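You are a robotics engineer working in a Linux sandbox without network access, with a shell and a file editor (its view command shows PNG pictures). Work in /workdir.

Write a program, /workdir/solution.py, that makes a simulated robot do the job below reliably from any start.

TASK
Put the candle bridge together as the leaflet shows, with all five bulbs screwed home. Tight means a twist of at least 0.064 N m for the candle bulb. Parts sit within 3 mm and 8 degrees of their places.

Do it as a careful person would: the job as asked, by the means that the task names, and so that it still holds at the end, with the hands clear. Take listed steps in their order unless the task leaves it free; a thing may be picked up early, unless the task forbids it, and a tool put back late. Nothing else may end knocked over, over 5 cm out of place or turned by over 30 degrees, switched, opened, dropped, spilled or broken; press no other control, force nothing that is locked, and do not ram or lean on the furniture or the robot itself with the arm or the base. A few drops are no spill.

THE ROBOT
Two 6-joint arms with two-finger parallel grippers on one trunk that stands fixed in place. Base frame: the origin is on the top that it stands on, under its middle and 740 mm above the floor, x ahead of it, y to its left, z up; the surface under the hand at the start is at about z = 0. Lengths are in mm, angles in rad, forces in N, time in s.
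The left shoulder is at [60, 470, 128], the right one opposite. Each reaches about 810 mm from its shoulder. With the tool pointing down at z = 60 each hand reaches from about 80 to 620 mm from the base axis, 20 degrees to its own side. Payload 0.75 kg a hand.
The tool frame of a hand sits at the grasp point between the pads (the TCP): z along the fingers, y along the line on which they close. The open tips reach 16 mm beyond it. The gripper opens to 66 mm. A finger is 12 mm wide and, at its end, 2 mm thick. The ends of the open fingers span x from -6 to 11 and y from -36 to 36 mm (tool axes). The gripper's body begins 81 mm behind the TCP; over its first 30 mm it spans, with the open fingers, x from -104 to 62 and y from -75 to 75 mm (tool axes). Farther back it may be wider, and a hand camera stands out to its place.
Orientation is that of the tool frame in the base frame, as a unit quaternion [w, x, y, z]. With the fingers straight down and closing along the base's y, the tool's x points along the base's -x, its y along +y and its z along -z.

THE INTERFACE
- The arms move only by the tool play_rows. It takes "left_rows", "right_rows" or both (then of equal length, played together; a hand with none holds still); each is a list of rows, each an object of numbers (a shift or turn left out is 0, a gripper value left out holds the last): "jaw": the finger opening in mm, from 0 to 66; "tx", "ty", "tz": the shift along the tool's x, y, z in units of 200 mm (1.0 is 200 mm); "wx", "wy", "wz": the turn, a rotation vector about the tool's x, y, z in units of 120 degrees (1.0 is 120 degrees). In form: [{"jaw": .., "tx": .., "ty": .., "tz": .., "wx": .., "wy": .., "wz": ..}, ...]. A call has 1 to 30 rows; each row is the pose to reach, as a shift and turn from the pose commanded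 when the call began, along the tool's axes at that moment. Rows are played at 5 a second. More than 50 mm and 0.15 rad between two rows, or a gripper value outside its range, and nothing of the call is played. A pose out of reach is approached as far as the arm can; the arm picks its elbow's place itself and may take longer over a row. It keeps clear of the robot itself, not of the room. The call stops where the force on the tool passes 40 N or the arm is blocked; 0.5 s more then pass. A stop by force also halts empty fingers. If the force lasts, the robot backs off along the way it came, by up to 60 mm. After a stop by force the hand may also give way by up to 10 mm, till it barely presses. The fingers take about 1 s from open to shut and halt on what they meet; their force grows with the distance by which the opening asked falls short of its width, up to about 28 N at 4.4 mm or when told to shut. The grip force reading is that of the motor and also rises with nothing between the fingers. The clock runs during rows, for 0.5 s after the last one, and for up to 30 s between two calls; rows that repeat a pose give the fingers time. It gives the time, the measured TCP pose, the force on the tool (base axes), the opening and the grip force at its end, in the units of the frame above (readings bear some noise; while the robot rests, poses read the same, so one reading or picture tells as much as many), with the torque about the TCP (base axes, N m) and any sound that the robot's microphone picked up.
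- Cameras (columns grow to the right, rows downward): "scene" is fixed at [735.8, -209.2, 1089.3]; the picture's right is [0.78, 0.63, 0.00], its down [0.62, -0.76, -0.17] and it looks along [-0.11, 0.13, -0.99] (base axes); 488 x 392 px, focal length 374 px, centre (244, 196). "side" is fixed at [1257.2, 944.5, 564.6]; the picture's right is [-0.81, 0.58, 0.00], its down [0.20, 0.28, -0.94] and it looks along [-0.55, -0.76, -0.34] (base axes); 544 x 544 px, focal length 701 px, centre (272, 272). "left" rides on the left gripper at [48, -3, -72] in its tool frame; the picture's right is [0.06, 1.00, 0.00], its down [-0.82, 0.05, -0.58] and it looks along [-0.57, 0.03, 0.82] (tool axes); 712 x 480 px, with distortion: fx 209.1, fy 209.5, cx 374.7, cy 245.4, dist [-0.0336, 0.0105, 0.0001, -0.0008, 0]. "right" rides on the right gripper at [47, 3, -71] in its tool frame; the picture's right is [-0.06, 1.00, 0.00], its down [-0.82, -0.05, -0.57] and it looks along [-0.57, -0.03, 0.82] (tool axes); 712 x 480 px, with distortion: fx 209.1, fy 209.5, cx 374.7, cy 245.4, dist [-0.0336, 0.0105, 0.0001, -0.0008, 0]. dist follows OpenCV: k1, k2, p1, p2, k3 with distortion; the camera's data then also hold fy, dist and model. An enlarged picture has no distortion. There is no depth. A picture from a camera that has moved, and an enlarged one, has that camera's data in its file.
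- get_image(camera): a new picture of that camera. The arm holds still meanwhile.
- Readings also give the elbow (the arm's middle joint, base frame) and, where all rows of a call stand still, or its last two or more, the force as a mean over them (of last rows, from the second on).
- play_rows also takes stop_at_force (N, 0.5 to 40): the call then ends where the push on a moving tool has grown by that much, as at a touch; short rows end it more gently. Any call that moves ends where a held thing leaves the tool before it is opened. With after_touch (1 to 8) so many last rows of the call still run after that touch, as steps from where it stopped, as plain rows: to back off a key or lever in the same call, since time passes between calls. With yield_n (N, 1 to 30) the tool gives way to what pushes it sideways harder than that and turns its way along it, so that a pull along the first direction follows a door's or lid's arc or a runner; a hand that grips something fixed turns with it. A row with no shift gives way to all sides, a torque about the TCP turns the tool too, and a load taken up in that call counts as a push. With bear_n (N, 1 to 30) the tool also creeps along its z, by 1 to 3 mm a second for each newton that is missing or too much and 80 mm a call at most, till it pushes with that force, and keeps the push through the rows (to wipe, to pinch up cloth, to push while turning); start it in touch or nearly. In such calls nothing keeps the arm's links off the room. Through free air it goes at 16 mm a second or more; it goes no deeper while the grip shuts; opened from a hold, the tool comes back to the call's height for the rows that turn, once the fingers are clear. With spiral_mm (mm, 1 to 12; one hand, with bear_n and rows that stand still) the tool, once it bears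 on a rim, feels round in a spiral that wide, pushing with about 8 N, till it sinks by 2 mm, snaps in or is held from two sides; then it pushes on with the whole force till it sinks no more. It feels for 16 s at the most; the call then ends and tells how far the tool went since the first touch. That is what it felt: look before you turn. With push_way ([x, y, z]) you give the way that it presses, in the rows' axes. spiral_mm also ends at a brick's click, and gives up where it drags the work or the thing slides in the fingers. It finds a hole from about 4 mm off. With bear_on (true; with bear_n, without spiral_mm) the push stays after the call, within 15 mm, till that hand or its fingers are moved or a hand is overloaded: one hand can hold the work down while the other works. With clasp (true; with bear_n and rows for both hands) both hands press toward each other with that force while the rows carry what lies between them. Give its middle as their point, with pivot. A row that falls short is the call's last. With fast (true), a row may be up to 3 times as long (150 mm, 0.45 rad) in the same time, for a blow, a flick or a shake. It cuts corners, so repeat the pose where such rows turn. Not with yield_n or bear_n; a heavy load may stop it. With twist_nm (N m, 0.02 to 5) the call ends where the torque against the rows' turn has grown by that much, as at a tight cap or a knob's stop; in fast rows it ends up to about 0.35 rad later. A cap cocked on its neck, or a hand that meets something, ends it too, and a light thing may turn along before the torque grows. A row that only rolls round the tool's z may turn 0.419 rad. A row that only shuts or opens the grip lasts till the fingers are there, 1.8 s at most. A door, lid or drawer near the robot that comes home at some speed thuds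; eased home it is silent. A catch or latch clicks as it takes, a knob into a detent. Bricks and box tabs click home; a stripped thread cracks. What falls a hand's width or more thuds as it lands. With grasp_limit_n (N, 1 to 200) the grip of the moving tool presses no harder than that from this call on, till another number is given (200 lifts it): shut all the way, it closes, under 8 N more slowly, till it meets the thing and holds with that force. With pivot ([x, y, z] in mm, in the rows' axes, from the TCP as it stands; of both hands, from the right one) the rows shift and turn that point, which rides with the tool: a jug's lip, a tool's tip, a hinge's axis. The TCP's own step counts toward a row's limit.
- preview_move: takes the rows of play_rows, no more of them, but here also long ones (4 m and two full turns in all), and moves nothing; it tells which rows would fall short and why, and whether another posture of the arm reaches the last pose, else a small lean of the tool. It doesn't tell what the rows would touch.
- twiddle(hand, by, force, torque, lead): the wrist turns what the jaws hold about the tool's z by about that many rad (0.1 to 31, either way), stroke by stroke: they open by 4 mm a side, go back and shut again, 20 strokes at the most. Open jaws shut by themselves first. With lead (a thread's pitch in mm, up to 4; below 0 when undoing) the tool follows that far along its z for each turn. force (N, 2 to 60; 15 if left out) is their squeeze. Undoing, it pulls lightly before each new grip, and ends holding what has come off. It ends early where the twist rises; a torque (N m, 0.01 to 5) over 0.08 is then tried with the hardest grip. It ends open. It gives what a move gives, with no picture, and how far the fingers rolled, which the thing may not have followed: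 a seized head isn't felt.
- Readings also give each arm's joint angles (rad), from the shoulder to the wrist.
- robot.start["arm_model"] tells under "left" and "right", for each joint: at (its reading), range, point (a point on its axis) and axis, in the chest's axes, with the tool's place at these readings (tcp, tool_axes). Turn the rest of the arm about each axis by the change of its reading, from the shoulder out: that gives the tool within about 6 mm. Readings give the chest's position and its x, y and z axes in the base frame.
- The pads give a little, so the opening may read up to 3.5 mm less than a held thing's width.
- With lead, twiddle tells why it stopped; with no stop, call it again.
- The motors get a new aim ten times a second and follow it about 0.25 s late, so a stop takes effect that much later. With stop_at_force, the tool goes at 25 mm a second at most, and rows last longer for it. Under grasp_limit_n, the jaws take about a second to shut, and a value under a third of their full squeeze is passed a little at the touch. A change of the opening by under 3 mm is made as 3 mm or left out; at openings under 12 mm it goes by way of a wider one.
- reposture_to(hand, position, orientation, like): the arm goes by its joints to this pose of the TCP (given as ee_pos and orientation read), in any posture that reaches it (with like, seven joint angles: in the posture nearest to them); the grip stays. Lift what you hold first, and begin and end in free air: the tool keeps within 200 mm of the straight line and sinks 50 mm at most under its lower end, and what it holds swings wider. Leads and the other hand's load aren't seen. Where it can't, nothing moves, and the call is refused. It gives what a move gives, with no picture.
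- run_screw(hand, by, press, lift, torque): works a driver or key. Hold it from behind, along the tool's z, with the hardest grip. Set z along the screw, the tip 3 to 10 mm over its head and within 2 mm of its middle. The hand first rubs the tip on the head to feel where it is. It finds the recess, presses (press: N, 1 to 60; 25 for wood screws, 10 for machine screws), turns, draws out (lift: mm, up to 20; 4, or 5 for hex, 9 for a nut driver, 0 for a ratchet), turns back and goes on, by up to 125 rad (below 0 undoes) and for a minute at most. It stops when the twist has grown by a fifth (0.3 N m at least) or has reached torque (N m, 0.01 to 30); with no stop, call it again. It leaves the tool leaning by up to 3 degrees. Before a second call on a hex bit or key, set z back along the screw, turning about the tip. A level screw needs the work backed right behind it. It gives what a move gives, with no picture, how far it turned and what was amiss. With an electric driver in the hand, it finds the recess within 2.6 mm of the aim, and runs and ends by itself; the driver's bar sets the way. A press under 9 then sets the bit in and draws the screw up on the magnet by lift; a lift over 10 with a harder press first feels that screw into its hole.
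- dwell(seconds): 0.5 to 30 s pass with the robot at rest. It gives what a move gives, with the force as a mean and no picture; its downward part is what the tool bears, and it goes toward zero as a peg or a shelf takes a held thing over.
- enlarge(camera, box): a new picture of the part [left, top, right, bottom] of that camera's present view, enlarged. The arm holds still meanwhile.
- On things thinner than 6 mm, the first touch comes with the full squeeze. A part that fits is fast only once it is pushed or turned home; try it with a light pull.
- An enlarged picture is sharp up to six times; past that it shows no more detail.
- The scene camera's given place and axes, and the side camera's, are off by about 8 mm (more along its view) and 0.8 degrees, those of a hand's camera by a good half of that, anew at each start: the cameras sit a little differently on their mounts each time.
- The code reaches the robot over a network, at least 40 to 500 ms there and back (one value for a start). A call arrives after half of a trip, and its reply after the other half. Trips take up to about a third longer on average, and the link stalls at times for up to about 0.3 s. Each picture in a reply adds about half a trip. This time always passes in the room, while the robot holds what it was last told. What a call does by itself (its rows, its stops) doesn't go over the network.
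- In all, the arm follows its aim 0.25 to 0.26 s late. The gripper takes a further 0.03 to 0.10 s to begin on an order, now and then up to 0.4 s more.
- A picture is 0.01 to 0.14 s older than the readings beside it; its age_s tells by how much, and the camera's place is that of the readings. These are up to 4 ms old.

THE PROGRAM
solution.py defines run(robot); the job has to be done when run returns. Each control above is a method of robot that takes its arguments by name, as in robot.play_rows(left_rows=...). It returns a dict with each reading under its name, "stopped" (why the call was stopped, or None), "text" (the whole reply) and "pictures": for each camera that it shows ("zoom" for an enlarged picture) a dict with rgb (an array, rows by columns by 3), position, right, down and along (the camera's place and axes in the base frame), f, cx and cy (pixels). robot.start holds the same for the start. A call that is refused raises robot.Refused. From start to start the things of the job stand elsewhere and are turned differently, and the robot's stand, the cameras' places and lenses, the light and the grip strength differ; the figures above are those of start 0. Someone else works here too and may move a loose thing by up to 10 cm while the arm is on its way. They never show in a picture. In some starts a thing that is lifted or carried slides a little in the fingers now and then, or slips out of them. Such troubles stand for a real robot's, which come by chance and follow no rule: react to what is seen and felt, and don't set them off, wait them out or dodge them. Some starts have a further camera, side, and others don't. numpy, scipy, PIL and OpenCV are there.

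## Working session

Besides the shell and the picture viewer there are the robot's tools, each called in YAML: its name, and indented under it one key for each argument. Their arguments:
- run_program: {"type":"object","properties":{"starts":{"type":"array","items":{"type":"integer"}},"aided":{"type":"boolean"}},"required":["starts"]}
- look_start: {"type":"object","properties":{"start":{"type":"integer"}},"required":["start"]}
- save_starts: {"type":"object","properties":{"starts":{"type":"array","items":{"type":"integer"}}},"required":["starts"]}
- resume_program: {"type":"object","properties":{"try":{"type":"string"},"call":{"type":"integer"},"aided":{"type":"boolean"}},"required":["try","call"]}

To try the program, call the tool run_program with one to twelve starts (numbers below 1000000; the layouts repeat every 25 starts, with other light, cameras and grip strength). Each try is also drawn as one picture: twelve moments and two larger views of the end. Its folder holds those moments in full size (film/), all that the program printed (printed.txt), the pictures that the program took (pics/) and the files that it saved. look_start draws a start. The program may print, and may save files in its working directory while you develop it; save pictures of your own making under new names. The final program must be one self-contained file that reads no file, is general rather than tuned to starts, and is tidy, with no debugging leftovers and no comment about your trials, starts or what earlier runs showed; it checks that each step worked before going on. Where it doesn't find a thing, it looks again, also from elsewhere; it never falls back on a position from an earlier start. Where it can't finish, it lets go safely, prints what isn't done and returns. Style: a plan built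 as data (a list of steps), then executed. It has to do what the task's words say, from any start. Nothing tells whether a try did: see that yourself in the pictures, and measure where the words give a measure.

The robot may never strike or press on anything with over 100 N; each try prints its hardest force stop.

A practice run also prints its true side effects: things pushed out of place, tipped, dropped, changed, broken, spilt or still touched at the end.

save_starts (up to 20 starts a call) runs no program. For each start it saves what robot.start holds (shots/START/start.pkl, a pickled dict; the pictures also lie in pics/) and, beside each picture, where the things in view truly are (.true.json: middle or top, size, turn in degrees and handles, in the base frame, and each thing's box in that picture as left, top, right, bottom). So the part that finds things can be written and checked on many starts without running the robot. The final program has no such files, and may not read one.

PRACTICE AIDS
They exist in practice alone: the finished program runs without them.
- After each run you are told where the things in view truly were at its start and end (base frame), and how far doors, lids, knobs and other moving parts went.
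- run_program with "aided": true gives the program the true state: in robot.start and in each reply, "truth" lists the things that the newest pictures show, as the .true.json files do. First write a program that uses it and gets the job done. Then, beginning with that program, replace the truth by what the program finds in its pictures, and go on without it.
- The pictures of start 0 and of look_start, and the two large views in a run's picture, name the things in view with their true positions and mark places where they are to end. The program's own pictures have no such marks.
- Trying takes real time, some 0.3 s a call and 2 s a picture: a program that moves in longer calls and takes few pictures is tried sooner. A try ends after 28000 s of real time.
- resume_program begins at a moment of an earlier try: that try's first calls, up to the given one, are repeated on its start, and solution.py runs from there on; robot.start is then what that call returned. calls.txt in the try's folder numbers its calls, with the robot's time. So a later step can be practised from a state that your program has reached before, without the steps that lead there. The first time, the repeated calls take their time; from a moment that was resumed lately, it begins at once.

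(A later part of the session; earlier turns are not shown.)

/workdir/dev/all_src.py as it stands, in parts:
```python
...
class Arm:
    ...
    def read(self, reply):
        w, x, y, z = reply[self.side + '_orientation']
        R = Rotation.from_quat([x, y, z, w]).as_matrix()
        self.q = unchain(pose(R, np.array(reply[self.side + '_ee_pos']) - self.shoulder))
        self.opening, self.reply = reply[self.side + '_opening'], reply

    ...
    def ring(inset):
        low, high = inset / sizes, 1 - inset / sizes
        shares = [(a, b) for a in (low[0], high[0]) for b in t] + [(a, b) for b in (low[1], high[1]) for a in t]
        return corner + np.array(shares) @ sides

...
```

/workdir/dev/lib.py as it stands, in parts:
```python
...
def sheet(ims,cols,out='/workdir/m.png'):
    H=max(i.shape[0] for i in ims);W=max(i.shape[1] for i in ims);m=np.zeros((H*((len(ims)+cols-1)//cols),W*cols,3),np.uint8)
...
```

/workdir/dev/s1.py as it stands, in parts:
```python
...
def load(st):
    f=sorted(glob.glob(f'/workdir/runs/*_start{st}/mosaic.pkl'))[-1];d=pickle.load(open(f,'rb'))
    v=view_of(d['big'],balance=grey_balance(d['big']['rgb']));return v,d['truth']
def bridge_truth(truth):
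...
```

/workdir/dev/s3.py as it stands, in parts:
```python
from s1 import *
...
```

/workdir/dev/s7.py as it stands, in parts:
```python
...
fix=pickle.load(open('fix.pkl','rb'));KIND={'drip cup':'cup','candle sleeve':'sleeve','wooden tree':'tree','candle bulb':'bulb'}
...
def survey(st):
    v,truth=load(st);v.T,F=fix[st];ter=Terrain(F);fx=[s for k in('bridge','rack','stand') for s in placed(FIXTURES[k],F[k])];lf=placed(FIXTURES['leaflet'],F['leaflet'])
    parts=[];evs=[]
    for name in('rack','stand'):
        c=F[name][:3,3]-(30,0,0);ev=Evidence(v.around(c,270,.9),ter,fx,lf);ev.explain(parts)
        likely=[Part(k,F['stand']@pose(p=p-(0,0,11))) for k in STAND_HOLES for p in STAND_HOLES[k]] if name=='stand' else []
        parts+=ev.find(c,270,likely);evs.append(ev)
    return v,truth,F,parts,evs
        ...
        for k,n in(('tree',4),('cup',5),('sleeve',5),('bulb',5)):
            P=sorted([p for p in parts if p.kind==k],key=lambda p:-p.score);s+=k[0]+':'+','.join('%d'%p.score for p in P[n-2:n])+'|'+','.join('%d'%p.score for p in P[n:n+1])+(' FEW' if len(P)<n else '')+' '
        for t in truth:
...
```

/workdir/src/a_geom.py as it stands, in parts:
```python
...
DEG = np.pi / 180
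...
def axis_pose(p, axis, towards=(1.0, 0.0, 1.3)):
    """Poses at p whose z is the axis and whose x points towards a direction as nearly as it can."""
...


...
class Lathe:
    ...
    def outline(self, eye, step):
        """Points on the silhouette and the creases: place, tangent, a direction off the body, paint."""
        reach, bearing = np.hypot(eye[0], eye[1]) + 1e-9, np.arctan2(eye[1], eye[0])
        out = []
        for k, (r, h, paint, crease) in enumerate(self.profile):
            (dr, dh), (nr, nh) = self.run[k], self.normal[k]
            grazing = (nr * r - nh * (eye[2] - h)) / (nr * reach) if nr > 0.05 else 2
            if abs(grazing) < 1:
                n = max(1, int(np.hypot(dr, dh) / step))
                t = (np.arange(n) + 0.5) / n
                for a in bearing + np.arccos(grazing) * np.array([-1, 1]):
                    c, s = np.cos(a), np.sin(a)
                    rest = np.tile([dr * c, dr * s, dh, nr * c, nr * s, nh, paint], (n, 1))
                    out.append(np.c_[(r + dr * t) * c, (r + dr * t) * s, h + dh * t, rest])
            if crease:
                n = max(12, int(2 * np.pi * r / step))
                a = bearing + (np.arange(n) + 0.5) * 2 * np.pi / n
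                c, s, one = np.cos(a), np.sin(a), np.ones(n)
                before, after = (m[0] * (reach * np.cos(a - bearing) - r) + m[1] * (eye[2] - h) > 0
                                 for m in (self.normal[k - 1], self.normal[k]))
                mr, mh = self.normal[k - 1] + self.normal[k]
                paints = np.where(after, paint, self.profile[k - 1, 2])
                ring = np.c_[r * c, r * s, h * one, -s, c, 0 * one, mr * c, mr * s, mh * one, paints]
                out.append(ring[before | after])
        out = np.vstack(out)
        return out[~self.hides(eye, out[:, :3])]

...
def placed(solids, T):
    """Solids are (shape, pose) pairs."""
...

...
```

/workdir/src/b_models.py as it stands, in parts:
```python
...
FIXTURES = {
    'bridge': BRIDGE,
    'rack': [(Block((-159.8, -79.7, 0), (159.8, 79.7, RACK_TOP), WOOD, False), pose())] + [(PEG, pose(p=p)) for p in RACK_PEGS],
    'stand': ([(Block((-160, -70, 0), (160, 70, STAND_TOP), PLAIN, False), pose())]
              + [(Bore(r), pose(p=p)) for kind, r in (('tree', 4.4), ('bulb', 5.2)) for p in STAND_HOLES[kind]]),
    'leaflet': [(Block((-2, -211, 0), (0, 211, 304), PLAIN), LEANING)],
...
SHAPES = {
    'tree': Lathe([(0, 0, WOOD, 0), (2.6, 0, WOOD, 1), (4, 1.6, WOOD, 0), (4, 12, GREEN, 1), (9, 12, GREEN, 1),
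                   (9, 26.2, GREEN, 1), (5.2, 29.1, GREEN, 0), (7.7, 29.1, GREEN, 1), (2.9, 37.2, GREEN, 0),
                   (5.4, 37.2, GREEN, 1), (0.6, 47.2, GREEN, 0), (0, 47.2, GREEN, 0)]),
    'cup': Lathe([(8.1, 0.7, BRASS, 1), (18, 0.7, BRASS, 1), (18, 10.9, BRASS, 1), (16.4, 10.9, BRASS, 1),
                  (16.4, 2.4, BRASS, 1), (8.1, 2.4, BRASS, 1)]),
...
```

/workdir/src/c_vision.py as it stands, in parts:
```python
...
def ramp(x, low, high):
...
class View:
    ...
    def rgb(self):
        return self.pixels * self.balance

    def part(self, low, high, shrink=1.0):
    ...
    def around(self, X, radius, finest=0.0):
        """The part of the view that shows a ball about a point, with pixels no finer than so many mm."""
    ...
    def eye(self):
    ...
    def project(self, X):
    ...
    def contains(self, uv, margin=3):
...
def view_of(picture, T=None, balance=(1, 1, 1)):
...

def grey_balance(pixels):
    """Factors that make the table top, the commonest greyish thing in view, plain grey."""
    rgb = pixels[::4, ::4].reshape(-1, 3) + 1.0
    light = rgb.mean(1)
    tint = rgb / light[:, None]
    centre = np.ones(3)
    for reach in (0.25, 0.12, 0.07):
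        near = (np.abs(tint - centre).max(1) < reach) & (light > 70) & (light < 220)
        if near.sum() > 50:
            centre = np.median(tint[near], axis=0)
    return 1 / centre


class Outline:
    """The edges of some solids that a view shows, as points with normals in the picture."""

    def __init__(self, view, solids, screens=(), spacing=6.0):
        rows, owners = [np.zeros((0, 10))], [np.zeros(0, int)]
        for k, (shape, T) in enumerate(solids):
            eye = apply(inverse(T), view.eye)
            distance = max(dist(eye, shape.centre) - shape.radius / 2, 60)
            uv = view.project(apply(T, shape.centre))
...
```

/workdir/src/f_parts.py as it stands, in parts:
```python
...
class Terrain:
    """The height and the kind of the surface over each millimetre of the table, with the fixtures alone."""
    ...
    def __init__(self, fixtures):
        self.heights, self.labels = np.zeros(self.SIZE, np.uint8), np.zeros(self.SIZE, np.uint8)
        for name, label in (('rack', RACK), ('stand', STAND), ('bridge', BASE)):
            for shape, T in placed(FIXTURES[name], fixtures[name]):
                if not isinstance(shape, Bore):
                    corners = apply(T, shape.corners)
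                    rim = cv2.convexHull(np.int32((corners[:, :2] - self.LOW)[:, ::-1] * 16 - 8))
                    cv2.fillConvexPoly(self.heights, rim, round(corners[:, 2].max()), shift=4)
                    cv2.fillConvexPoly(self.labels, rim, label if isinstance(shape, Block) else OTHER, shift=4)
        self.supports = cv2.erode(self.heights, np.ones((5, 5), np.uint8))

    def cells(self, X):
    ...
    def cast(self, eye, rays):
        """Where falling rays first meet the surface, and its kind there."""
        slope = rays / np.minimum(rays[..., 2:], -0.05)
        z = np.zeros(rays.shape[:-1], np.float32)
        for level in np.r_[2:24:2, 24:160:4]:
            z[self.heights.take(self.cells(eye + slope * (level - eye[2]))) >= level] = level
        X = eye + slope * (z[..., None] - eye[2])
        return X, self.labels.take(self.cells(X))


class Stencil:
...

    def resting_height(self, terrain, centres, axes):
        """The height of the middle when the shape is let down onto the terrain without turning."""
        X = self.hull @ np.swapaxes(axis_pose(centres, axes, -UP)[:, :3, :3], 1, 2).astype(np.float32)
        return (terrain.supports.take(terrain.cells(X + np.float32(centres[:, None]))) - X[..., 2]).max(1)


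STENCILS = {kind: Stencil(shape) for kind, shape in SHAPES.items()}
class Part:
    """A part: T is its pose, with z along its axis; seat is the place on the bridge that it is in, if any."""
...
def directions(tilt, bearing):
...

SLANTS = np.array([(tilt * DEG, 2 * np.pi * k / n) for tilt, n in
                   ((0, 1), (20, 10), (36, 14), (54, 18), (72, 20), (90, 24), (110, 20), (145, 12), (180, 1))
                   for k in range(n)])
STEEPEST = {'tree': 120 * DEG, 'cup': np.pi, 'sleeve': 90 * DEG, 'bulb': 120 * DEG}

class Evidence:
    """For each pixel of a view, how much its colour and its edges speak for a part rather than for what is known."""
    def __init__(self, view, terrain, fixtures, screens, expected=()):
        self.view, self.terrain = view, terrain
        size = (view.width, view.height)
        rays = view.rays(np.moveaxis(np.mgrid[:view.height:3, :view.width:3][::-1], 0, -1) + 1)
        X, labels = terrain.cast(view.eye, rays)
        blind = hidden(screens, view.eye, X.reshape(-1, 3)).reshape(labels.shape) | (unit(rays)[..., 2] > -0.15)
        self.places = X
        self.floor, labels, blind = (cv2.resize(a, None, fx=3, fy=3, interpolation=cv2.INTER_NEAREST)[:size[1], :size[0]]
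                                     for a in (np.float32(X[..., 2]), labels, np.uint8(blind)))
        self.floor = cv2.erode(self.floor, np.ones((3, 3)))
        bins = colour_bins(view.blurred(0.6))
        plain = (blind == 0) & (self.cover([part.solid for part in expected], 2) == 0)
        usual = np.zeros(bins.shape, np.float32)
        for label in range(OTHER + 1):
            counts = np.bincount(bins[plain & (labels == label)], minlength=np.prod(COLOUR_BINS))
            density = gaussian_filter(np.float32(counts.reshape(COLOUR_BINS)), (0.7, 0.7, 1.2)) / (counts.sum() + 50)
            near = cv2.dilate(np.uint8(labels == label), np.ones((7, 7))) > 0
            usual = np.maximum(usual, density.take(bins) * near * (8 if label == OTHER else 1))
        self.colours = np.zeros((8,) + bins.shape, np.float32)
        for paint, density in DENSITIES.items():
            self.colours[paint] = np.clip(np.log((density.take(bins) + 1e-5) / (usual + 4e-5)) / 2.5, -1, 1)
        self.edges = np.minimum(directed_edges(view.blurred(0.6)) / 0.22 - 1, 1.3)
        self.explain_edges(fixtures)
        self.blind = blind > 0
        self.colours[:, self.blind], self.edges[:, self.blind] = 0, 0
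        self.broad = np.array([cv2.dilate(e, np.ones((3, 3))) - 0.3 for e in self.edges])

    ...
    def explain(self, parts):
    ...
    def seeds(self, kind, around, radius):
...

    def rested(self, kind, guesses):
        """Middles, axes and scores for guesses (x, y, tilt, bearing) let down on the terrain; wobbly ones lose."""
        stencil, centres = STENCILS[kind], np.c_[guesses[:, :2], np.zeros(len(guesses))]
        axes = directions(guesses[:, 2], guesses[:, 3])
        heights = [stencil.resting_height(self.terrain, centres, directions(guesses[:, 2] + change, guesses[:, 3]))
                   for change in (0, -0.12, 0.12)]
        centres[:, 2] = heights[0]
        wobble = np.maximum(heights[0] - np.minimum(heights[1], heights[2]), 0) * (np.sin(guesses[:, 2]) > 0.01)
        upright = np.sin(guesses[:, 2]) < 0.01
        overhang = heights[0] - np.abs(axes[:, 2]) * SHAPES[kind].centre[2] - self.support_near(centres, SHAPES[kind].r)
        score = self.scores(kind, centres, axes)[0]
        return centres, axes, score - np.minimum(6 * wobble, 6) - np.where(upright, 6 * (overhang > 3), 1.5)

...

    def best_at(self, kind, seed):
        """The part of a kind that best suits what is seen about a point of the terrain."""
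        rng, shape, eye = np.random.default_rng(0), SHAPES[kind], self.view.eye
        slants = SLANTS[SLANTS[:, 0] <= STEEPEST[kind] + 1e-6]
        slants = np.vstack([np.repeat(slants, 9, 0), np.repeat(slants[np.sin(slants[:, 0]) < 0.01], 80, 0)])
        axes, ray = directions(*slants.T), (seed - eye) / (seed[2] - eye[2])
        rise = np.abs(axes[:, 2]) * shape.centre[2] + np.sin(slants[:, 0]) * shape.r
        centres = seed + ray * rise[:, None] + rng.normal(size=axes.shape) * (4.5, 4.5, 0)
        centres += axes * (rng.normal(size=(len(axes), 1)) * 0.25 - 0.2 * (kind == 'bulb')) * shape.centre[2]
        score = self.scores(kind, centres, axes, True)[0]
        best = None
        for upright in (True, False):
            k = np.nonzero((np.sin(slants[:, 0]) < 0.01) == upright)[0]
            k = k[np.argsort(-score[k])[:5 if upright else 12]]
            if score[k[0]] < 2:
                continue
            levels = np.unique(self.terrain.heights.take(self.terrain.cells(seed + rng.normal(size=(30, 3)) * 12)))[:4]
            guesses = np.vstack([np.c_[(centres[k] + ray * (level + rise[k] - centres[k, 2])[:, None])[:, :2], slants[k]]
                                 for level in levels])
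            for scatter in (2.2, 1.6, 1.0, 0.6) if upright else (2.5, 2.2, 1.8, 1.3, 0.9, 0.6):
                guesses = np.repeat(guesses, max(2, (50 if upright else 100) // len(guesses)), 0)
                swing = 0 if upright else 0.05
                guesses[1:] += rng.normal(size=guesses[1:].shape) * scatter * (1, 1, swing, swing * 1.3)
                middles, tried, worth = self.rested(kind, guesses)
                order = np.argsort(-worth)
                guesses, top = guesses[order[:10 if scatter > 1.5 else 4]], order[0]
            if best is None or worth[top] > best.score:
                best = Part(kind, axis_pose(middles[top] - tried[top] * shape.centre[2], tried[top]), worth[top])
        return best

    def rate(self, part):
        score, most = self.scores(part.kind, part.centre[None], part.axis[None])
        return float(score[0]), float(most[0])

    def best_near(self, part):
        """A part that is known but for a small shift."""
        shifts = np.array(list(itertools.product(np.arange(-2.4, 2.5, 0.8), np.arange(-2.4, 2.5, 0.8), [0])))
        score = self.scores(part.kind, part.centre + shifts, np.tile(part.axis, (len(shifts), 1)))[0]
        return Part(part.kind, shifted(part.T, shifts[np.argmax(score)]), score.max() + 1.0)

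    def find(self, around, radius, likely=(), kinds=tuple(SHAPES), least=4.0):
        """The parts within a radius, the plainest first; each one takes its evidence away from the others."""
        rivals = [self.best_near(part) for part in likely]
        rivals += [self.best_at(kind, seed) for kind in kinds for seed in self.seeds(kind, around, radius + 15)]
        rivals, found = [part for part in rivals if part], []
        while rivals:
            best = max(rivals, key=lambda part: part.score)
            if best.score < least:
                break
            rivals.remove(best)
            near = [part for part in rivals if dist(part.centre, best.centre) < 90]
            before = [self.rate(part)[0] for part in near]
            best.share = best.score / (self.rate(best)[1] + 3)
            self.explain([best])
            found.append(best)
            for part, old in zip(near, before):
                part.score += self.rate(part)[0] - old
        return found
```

```bash
cd /workdir; python3 - <<'E'
s=open('src/a_geom.py').read()
s=s.replace("            if crease:\n                n = max(12","            if r:\n                n = max(12").replace("out.append(ring[before | after])","out.append(ring[before | after if crease else before != after])")
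open('src/a_geom.py','w').write(s)
E
cd dev; python3 s7.py 0 5 12 23
```

```text
0 2.3s t:17,14| c:46,39| s:36,28| b:13,13| 
    cup [ 584 -248   14] t34 got [ 0. -0.  3.] t15 s39
    tree [561 294  32] t0 got [ 2. -6. 12.] t0 s20
5 2.2s t:12,7| c:51,49| s:34,29|9 b:18,15| 
12 2.2s t:17,16| c:51,41| s:23,19|13 b:16,13| 
    tree [483 290  32] t0 got [ 4. -3. 12.] t1 s17
23 1.6s t:17,9| c:48| FEW s:10| FEW b:5| FEW 
    cup [ 647 -435   18] t0 got [-82.  78.  -1.] t13 s51
    cup [ 567 -356   18] t0 got [-2. -1. -1.] t13 s51
    sleeve [ 579 -475   42] t0 got [ -1. -39.  -0.] t0 s20
    sleeve [ 464 -330   28] t53 got [  30. -149.   14.] t0 s22
    tree [560 220  32] t0 got [ 1. -3. 12.] t4 s17
    tree [510 139   9] t90 got [0. 0. 0.] t104 s9
```

View /workdir/m.png

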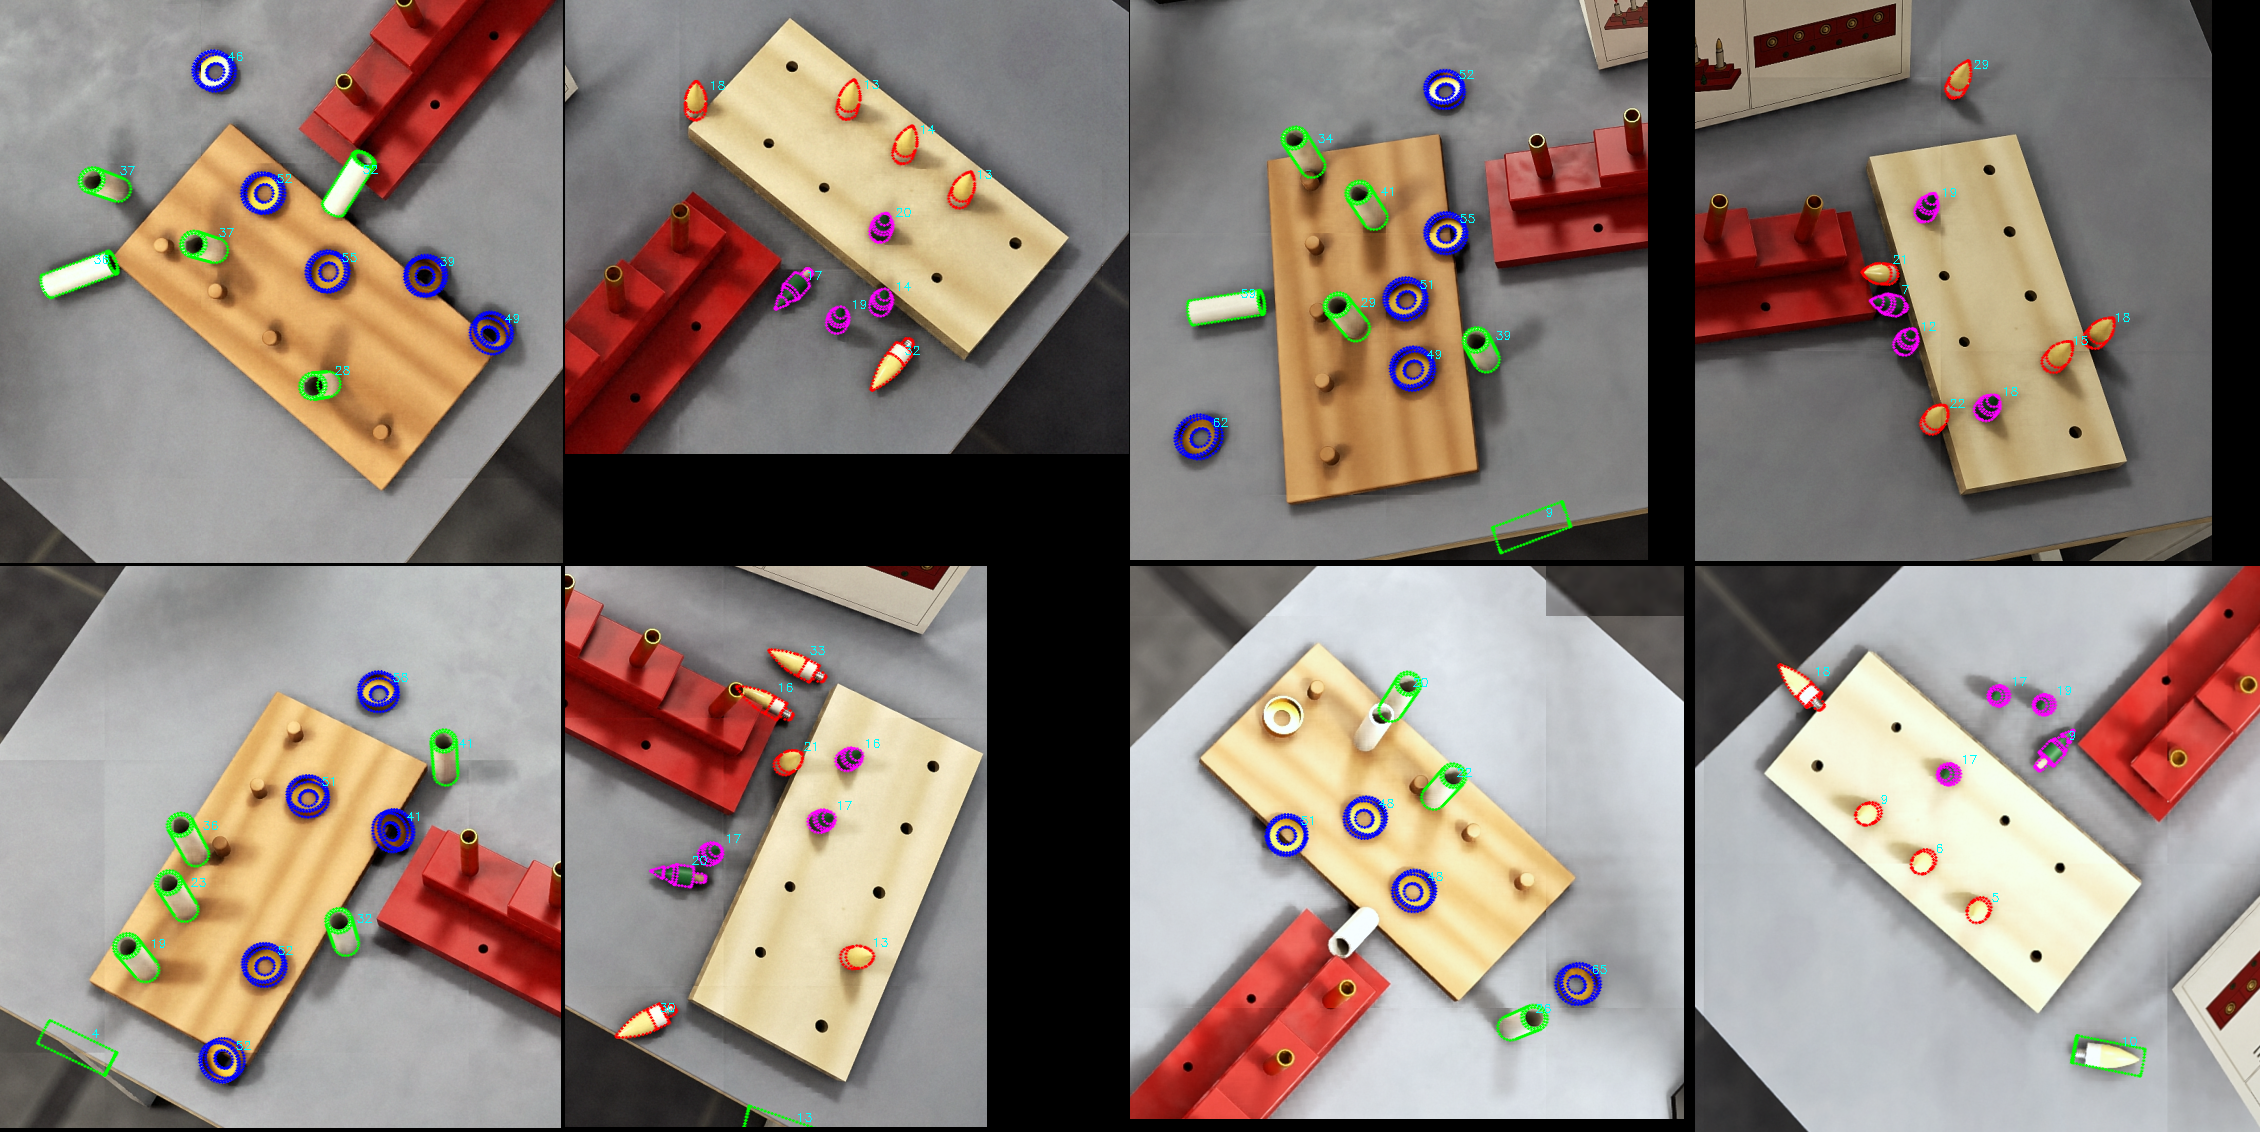

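```bash
cd /workdir; python3 - <<'E'
s=open('src/c_vision.py').read()
a=s.index("def grey_balance");b=s.index("class Outline")
s=s[:a]+'''def grey_balance(view):
    """Factors that make the table top, the commonest greyish thing in the workplace, plain grey."""
    uv = view.project(np.mgrid[200:660:5, -550:550:5, 0:1].reshape(3, -1).T)
    u, v = uv[view.contains(uv)].astype(int).T
    rgb = view.pixels[v, u] + 1.0
    light = rgb.mean(1)
    tint = rgb / light[:, None]
    centre = np.ones(3)
    for reach in (0.2, 0.1, 0.05):
        near = (np.abs(tint - centre).max(1) < reach) & (light > 60) & (rgb.max(1) < 250)
        if near.sum() > 50:
            centre = np.median(tint[near], axis=0)
    return np.float32(1 / centre)


'''+s[b:]
s=s.replace('''        return self.pixels * self.balance
''','''        clipped = ramp(self.pixels.min(-1, keepdims=True).astype(np.float32), 235, 255)
        return self.pixels * (self.balance + (1 - self.balance) * clipped)
''')
open('src/c_vision.py','w').write(s)
s=open('src/f_parts.py').read()
s=s.replace("score.max() + 1.0)","score.max() + 4.0)")
s=s.replace("            self.explain([best])\n            found.append(best)\n","            if best.share < 0.2:\n                continue\n            self.explain([best])\n            found.append(best)\n")
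open('src/f_parts.py','w').write(s)
s=open('dev/s1.py').read()
s=s.replace("v=view_of(d['big'],balance=grey_balance(d['big']['rgb']));","v=view_of(d['big']);v.balance=grey_balance(v);");open('dev/s1.py','w').write(s)
s=open('dev/s7.py').read()
s=s.replace("p-(0,0,11)","p-(0,0,12 if k=='tree' else 10)").replace("key=lambda p:-p.score);s+=k[0]+':'+','.join('%d'%p.score for p in P[n-2:n])+'|'+','.join('%d'%p.score for p in P[n:n+1])","key=lambda p:-p.share);s+=k[0]+':'+','.join('%.2f'%p.share for p in P[n-1:n])+'|'+','.join('%.2f'%p.share for p in P[n:n+1])");open('dev/s7.py','w').write(s)
E
cd dev; python3 s3.py >/dev/null; python3 s7.py $(seq 0 23)
```

```text
0 1.9s t:0.44| c:0.56| s:0.44| b:0.60| 
    sleeve [ 343 -444   10] t90 got [ 5.  4. 11.] t91 s28
    cup [ 423 -284   18] t0 got [2. 0. 4.] t16 s54
    cup [ 309 -228    6] t0 got [2. 0. 6.] t22 s47
1 1.6s t:0.33| c:0.33| s:0.20| b:0.58| 
    cup [ 630 -425   13] t27 got [ 3.  7. 12.] t28 s25
    sleeve [ 392 -465   10] t90 got [58. 90. 32.] t0 s26
2 1.3s t:0.57| c:0.59| s:0.65| b:0.55| 
    sleeve [ 579 -475   42] t0 got [-5. -9.  2.] t20 s18
    cup [ 523 -357   18] t0 got [1. 1. 1.] t16 s52
3 1.4s t:0.54| c:0.66| s:0.73| b:0.60| 
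    cup [ 579 -300   18] t0 got [-1. -1.  4.] t17 s52
4 1.3s t:0.50| c:0.69| s:0.75| b:0.54| 
    cup [ 690 -463   12] t22 got [0. 2. 5.] t8 s52
    cup [ 579 -400   18] t0 got [2. 1. 3.] t14 s54
    cup [ 313 -396    6] t0 got [2. 1. 5.] t21 s59
5 1.5s t:0.27| c:0.65| s:0.59| b:0.66| 
6 1.4s t:0.35| c:0.57| s:0.35|0.22 b:0.57| 
    sleeve [ 579 -375   42] t0 got [ 4.  6. 14.] t0 s29
    sleeve [ 493 -229   27] t51 got [-1.  5.  2.] t67 s22
    tree [596 217  24] t0 got [ 1. -1. -0.] t13 s15
7 1.5s t:0.59| c:0.69| s:0.63| b:0.65| 
8 1.3s t:0.54| c:0.54| s:0.55| b:0.64| 
9 1.5s t:| FEW c:0.53| s:0.33| b:0.52| 
    sleeve [ 475 -458   10] t90 got [ 3. 20.  8.] t79 s41
    tree [547 209  24] t0 got [ 1.  0. -1.] t17 s19
    tree [474 232  13] t66 got [ 74. -23.  10.] t17 s19
10 1.2s t:0.54| c:0.57| s:0.54| b:0.70| 
11 1.3s t:0.32| c:0.62| s:0.59| b:0.54| 
    cup [ 630 -341   15] t39 got [-2. -1.  2.] t3 s47
    cup [ 529 -350   18] t0 got [0. 0. 4.] t16 s49
12 1.3s t:0.50| c:0.64| s:0.42|0.23 b:0.50| 
    cup [ 682 -274   14] t34 got [0. 1. 3.] t21 s48
13 1.4s t:| FEW c:0.62| s:0.59| b:0.60| 
    tree [496 239  14] t62 got [-54.   6.  10.] t3 s12
14 1.2s t:0.20| c:0.43| s:0.46| b:0.62| 
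    cup [ 564 -241   12] t23 got [1. 1. 5.] t0 s34
    cup [ 450 -251   16] t40 got [0. 0. 1.] t25 s32
15 1.3s t:0.50| c:0.52| s:0.50| b:0.61| 
    sleeve [ 463 -234   28] t78 got [ 0. -1.  1.] t99 s40
16 1.4s t:0.51| c:0.64| s:0.46| b:0.64| 
    cup [ 579 -300   18] t0 got [-0.  1.  5.] t18 s48
17 1.3s t:0.24| c:0.52| s:0.44| b:0.51| 
    tree [591 232   9] t90 got [ 5.  5. 15.] t0 s7
18 1.3s t:| FEW c:| FEW s:0.65| b:0.68| 
    cup [ 350 -355   15] t40 got [100.  54.   2.] t0 s46
    tree [427 231  13] t64 got [-9. 58. 19.] t0 s21
19 1.3s t:0.60| c:0.66| s:0.58| b:0.59| 
20 1.2s t:| FEW c:0.55| s:0.47| b:0.60| 
    sleeve [ 695 -446   10] t90 got [ 1.  5. 12.] t67 s32
    sleeve [ 579 -375   42] t0 got [ 2.  7. 14.] t0 s25
    tree [499 234  16] t54 got [ 43. -17.   8.] t0 s18
21 1.3s t:0.44| c:| FEW s:0.60| b:0.58| 
    cup [ 589 -296   18] t0 got [-73. -23.  -1.] t0 s47
22 1.4s t:0.24| c:0.55| s:0.58| b:0.58| 
    cup [ 451 -300   18] t0 got [3. 1. 4.] t17 s48
    tree [445 233   9] t90 got [ 6.  1. 15.] t10 s7
23 1.3s t:| FEW c:0.47| s:| FEW b:0.41| 
    cup [ 567 -356   18] t0 got [-1. -1. -1.] t19 s50
    sleeve [ 579 -475   42] t0 got [ -1. -39.  -0.] t0 s22
    sleeve [ 464 -330   28] t53 got [  30. -149.   14.] t0 s21
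    tree [510 139   9] t90 got [ 35. -22.  15.] t1 s19
    bulb [713 264   9] t90 got [ 1. -4. 10.] t88 s22
```

```bash
cd /workdir; python3 - <<'E'
s=open('src/f_parts.py').read()
a=s.index("    def rested(self");b=s.index("    def rate(self")
s=s[:a]+'''    def best_at(self, kind, seed):
        """The part of a kind that best suits what is seen about a point of the terrain: standing, lying or leaning."""
        rng, shape, stencil = np.random.default_rng(0), SHAPES[kind], STENCILS[kind]
        ray = (seed - self.view.eye) / (seed[2] - self.view.eye[2])

        def middles(guesses):
            rise = guesses[..., 4] + np.abs(np.cos(guesses[..., 2])) * shape.centre[2] + np.abs(np.sin(guesses[..., 2])) * shape.r
            return seed + guesses[..., :3] * (1, 1, 0) + ray * (rise - seed[2])[..., None]

        def scores(guesses, broad=False):
            flat = guesses.reshape(-1, 5)
            return self.scores(kind, middles(flat), directions(flat[:, 2], flat[:, 3]), broad)[0].reshape(guesses.shape[:-1])

        slants = SLANTS[SLANTS[:, 0] <= STEEPEST[kind]]
        slants = np.repeat(slants, np.where(np.sin(slants[:, 0]) < 0.01, 250, 10), 0)
        shifts = rng.normal(size=slants.shape) * shape.r * 0.4
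        shifts += directions(*slants.T)[:, :2] * (rng.normal(size=(len(slants), 1)) * 0.25 - 0.2 * (kind == 'bulb')) * shape.centre[2]
        guesses = np.c_[shifts, slants, np.full(len(slants), seed[2])]
        rough, tilts = scores(guesses, True), slants[:, 0]
        if rough.max() < 2:
            return None
        levels = np.unique(self.terrain.heights.take(self.terrain.cells(seed + rng.normal(size=(40, 3)) * 14)))[:3]
        starts, freedom = [], []
        for among, count, free in ((tilts == 0, 1, (0, 0)), (tilts == np.pi, 1, (0, 0)), (tilts == np.pi / 2, 2, (0, 1)),
                                   (np.sin(tilts) > 0.01, 4, (1, 1))):
            for _ in range(count):
                k = np.argmax(np.where(among, rough, -np.inf))
                if among.any() and rough[k] > 0.3 * rough.max():
                    starts += [np.r_[guesses[k, :4], level] for level in levels]
                    freedom += [(1, 1, 0.05 * free[0], 0.06 * free[1], 0)] * len(levels)
                among = among & (directions(*slants.T) @ directions(*slants[k]) < 0.85)
        guesses, freedom = np.array(starts), np.array(freedom)
        for scatter in (2.2, 2.0, 1.6, 1.2, 0.9, 0.6):
            tried = guesses[:, None] + np.vstack([np.zeros(5), rng.normal(size=(30, 5))]) * freedom[:, None] * scatter
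            worth = scores(tried)
            guesses = tried[np.arange(len(tried)), worth.argmax(1)]
        centres, (tilts, bearings) = middles(guesses), guesses[:, 2:4].T
        rests = [stencil.resting_height(self.terrain, self.terrain.least, centres, directions(tilts + k * 0.1, bearings))
                 for k in range(-2, 3)]
        wobble = np.maximum(np.maximum(rests[1] - rests[0], rests[3] - rests[4]), 0) * (np.sin(tilts) > 0.01)
        sunk = np.maximum(rests[2] - centres[:, 2] - 1.5, 0)
        afloat = np.maximum(guesses[:, 4] - self.terrain.most.take(self.terrain.cells(centres)), 0) * (freedom[:, 2] == 0)
        doubt = np.minimum(0.12 * wobble + 0.03 * (sunk + afloat), 0.35) + 0.07 * (freedom[:, 2] > 0) + 0.05 * (tilts > 2.2)
        worth = worth.max(1) * (1 - doubt) - 3 * doubt
        k = np.argmax(worth)
        axis = directions(tilts[k], bearings[k])
        axis *= -1 if kind == 'sleeve' and axis[2] < 0 else 1
        return Part(kind, axis_pose(centres[k] - axis * shape.centre[2], axis), worth[k])

'''+s[b:]
s=s.replace("self.supports = cv2.erode(self.heights, np.ones((5, 5), np.uint8))","self.least, self.most = cv2.erode(self.heights, np.ones((7, 7))), cv2.dilate(self.heights, np.ones((5, 5)))")
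s=s.replace("def resting_height(self, terrain, centres","def resting_height(self, terrain, heights, centres").replace("terrain.supports.take","heights.take")
s=s.replace("(tilt * DEG, 2 * np.pi * k / n)","(tilt / 180 * np.pi, 2 * np.pi * k / n)").replace("'sleeve': 90 * DEG","'sleeve': np.pi / 2")
s=s.replace("/ 2.5, -1, 1)","/ 2.5, -0.7, 1)")
open('src/f_parts.py','w').write(s)
E
cd dev; python3 s7.py $(seq 0 23)
```

```text
0 1.3s t:0.43| c:0.55| s:0.28| b:0.60| 
    cup [ 662 -250   15] t38 got [-0.  0.  4.] t2 s44
    sleeve [ 343 -444   10] t90 got [ 8.  2. 10.] t72 s15
    cup [ 584 -248   14] t34 got [-0.  0.  5.] t2 s41
    sleeve [ 480 -230   28] t59 got [1. 2. 7.] t84 s40
    cup [ 423 -284   18] t0 got [1. 1. 4.] t14 s52
1 1.3s t:0.33| c:0.50| s:| FEW b:0.59| 
    cup [ 630 -425   13] t27 got [ 3.  5. 13.] t29 s32
    sleeve [ 392 -465   10] t90 got [-23. 112.  32.] t0 s34
    sleeve [ 451 -375   42] t0 got [ 6.  6. 14.] t0 s27
2 1.2s t:0.53| c:0.58| s:| FEW b:0.56| 
    cup [ 664 -350   15] t40 got [1. 2. 9.] t19 s43
    sleeve [ 579 -475   42] t0 got [-39. -17.  -0.] t0 s36
    cup [ 343 -333    6] t0 got [ 6.  3. 14.] t8 s59
3 1.2s t:0.53| c:0.63| s:0.73| b:0.60| 
4 1.2s t:0.49| c:0.62| s:0.49| b:0.54| 
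    sleeve [ 453 -327   23] t64 got [2. 1. 7.] t75 s31
5 1.3s t:0.27| c:0.64| s:0.61|0.21 b:0.64| 
    tree [501 235  17] t51 got [ 3. -2.  6.] t46 s9
6 1.2s t:0.33| c:0.61| s:0.56| b:0.57| 
    tree [427 245  24] t0 got [10. -2. 20.] t6 s11
7 1.2s t:0.55| c:0.66| s:0.62|0.20 b:0.65| 
8 1.2s t:0.55| c:0.34| s:0.56| b:0.64| 
    cup [ 659 -261   18] t0 got [1. 2. 6.] t20 s43
    sleeve [ 508 -233   29] t77 got [ 3.  4. 11.] t74 s44
    cup [ 346 -297   13] t30 got [5. 3. 8.] t9 s24
9 1.3s t:0.26| c:0.48| s:0.61| b:0.52| 
    sleeve [ 491 -378   42] t0 got [ 5. 10. 14.] t2 s35
    tree [474 232  13] t66 got [ 6.  3. 23.] t72 s9
10 1.2s t:0.53| c:0.56| s:0.50| b:0.71| 
    sleeve [ 385 -279   28] t47 got [ 6. -1. 10.] t54 s31
11 1.3s t:0.33| c:0.60| s:0.61| b:0.53| 
12 1.3s t:0.50| c:0.52| s:0.45| b:0.48| 
    cup [ 682 -274   14] t34 got [1. 3. 8.] t14 s39
    cup [ 428 -250   15] t38 got [ 5.  4. 12.] t35 s42
13 1.4s t:0.21| c:0.61| s:0.60| b:0.63| 
    tree [496 239  14] t62 got [ 1. -3.  5.] t62 s7
14 1.2s t:| FEW c:0.53| s:0.49| b:0.63| 
    tree [467 234  16] t53 got [-48.  56.  16.] t0 s19
    tree [545 160   9] t90 got [ 3. -3. 23.] t85 s21
15 1.2s t:0.49| c:0.48| s:0.51| b:0.61| 
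    sleeve [ 463 -234   28] t78 got [ 3.  2. 10.] t76 s32
16 1.3s t:0.52| c:0.55| s:0.50| b:0.64| 
    cup [ 681 -314   15] t35 got [-0.  2. 10.] t27 s41
17 1.4s t:0.52| c:0.53| s:0.44| b:0.52| 
18 1.4s t:0.23| c:0.45| s:0.66|0.43 b:0.68| 
    cup [ 350 -355   15] t40 got [ 5.  5. 13.] t39 s27
19 1.3s t:0.57| c:0.60| s:0.59| b:0.60| 
20 1.1s t:0.21| c:0.57| s:0.50|0.50 b:0.70| 
    cup [ 494 -250   15] t38 got [1. 4. 9.] t20 s43
    tree [499 234  16] t54 got [ 6.  2. 29.] t24 s6
21 1.1s t:0.47| c:| FEW s:0.63| b:0.58| 
    cup [ 589 -296   18] t0 got [-73. -23.   1.] t4 s48
    tree [422 247  24] t0 got [ 7. -5. 20.] t2 s15
22 1.3s t:0.25| c:0.57| s:0.59| b:0.59| 
    cup [ 338 -273   11] t21 got [ 5.  1. 12.] t19 s53
    tree [486 246  24] t0 got [ 3. -7. 21.] t10 s8
23 1.6s t:0.41| c:0.47| s:| FEW b:0.43| 
    sleeve [ 579 -475   42] t0 got [ -1. -39.  -0.] t0 s23
    sleeve [ 464 -330   28] t53 got [  30. -149.   14.] t0 s23
```

```bash
cd /workdir/dev; cat > s8.py <<'E'
from s7 import *
ims=[]
for st,c,k in eval(sys.argv[1]):
    v,truth=load(st);v.T,F=fix[st];ter=Terrain(F);fx=[s for n in('bridge','rack','stand') for s in placed(FIXTURES[n],F[n])]
    name='rack' if k in('cup','sleeve') else 'stand';ev=Evidence(v.around(F[name][:3,3]-(30,0,0),270,.9),ter,fx,placed(FIXTURES['leaflet'],F['leaflet']))
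    u=ev.view.project(np.array(c,float)).astype(int);sl=np.s_[u[1]-45:u[1]+45,u[0]-45:u[0]+45]
    g=lambda m:np.repeat(np.clip(m[sl]*127+128,0,255).astype(np.uint8)[...,None],3,2)
    im=np.clip(ev.view.rgb,0,255).astype(np.uint8);print(st,im[u[1],u[0]],ev.view.pixels[u[1],u[0]],v.balance)
    for s in ev.seeds(k,np.array(c),45):
        p=ev.best_at(k,s);print('  seed',s,p and (p.centre,p.axis,p.score));cv2.circle(im,tuple(np.int_(ev.view.project(s))),1,(255,0,255),-1)
    ims.append(cv2.resize(np.vstack([im[sl],g(ev.colours[SEED_PAINTS[k]]),g(ev.edges.max(0))]),None,fx=2.5,fy=2.5,interpolation=0))
sheet(ims,8)
E
python3 s8.py "[(1,(392,-465,10),'sleeve'),(2,(579,-475,42),'sleeve'),(21,(589,-296,18),'cup'),(23,(464,-330,28),'sleeve'),(14,(467,234,16),'tree'),(20,(499,234,16),'tree'),(0,(662,-250,15),'cup'),(0,(343,-444,10),'sleeve')]"
```

```text
1 [218 222 212] [224 220 209] [0.98 1.01 1.02]
  seed [ 393.99 -479.09    0.  ] (array([ 393.16, -464.75,   12.57]), array([ 0.02, -1.  ,  0.05]), np.float64(34.09962581634521))
  seed [ 393.51 -454.28    0.  ] (array([ 392.82, -464.81,   12.09]), array([ 0.03, -1.  ,  0.04]), np.float64(35.17530372619628))
2 [239 246 231] [246 243 229] [0.98 1.01 1.01]
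  seed [ 557.8 -496.5   12. ] (array([ 558.26, -484.62,   41.38]), array([0.64, 0.24, 0.73]), np.float64(16.355557135618643))
21 [135  94  55] [138  93  55] [0.98 1.01 1.01]
23 [254 253 255] [255 254 255] [0.99 1.   1.01]
  seed [ 464.66 -310.22   20.  ] None
  seed [ 461.86 -357.65   12.  ] None
14 [27 79 33] [29 78 32] [0.95 1.02 1.03]
  seed [464.87 236.44   0.  ] (array([474.9 , 234.27,  45.15]), array([0.24, 0.13, 0.96]), np.float64(5.60848041732914))
20 [35 84 41] [36 83 41] [0.98 1.02 1.01]
  seed [495.42 231.79   0.  ] (array([504.98, 236.05,  45.22]), array([ 0.06, -0.4 ,  0.91]), np.float64(6.929283888791022))
  seed [537.26 217.37   0.  ] (array([542.38, 217.4 ,  23.6 ]), array([0., 0., 1.]), np.float64(18.998809814453125))
0 [1 2 3] [2 2 3] [0.98 1.02 1.01]
  seed [ 667.04 -248.79    0.  ] (array([ 661.83, -249.78,   15.57]), array([0.02, 0.61, 0.79]), np.float64(48.85292025395223))
  seed [ 655.68 -247.76    0.  ] (array([ 662.02, -249.65,   15.67]), array([0.05, 0.61, 0.79]), np.float64(45.45572879522689))
0 [251 255 243] [255 255 243] [0.98 1.02 1.01]
  seed [ 334.6  -464.56    0.  ] (array([ 351.21, -442.09,   19.68]), array([-0.22, -0.93,  0.31]), np.float64(15.70343511367253))
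```

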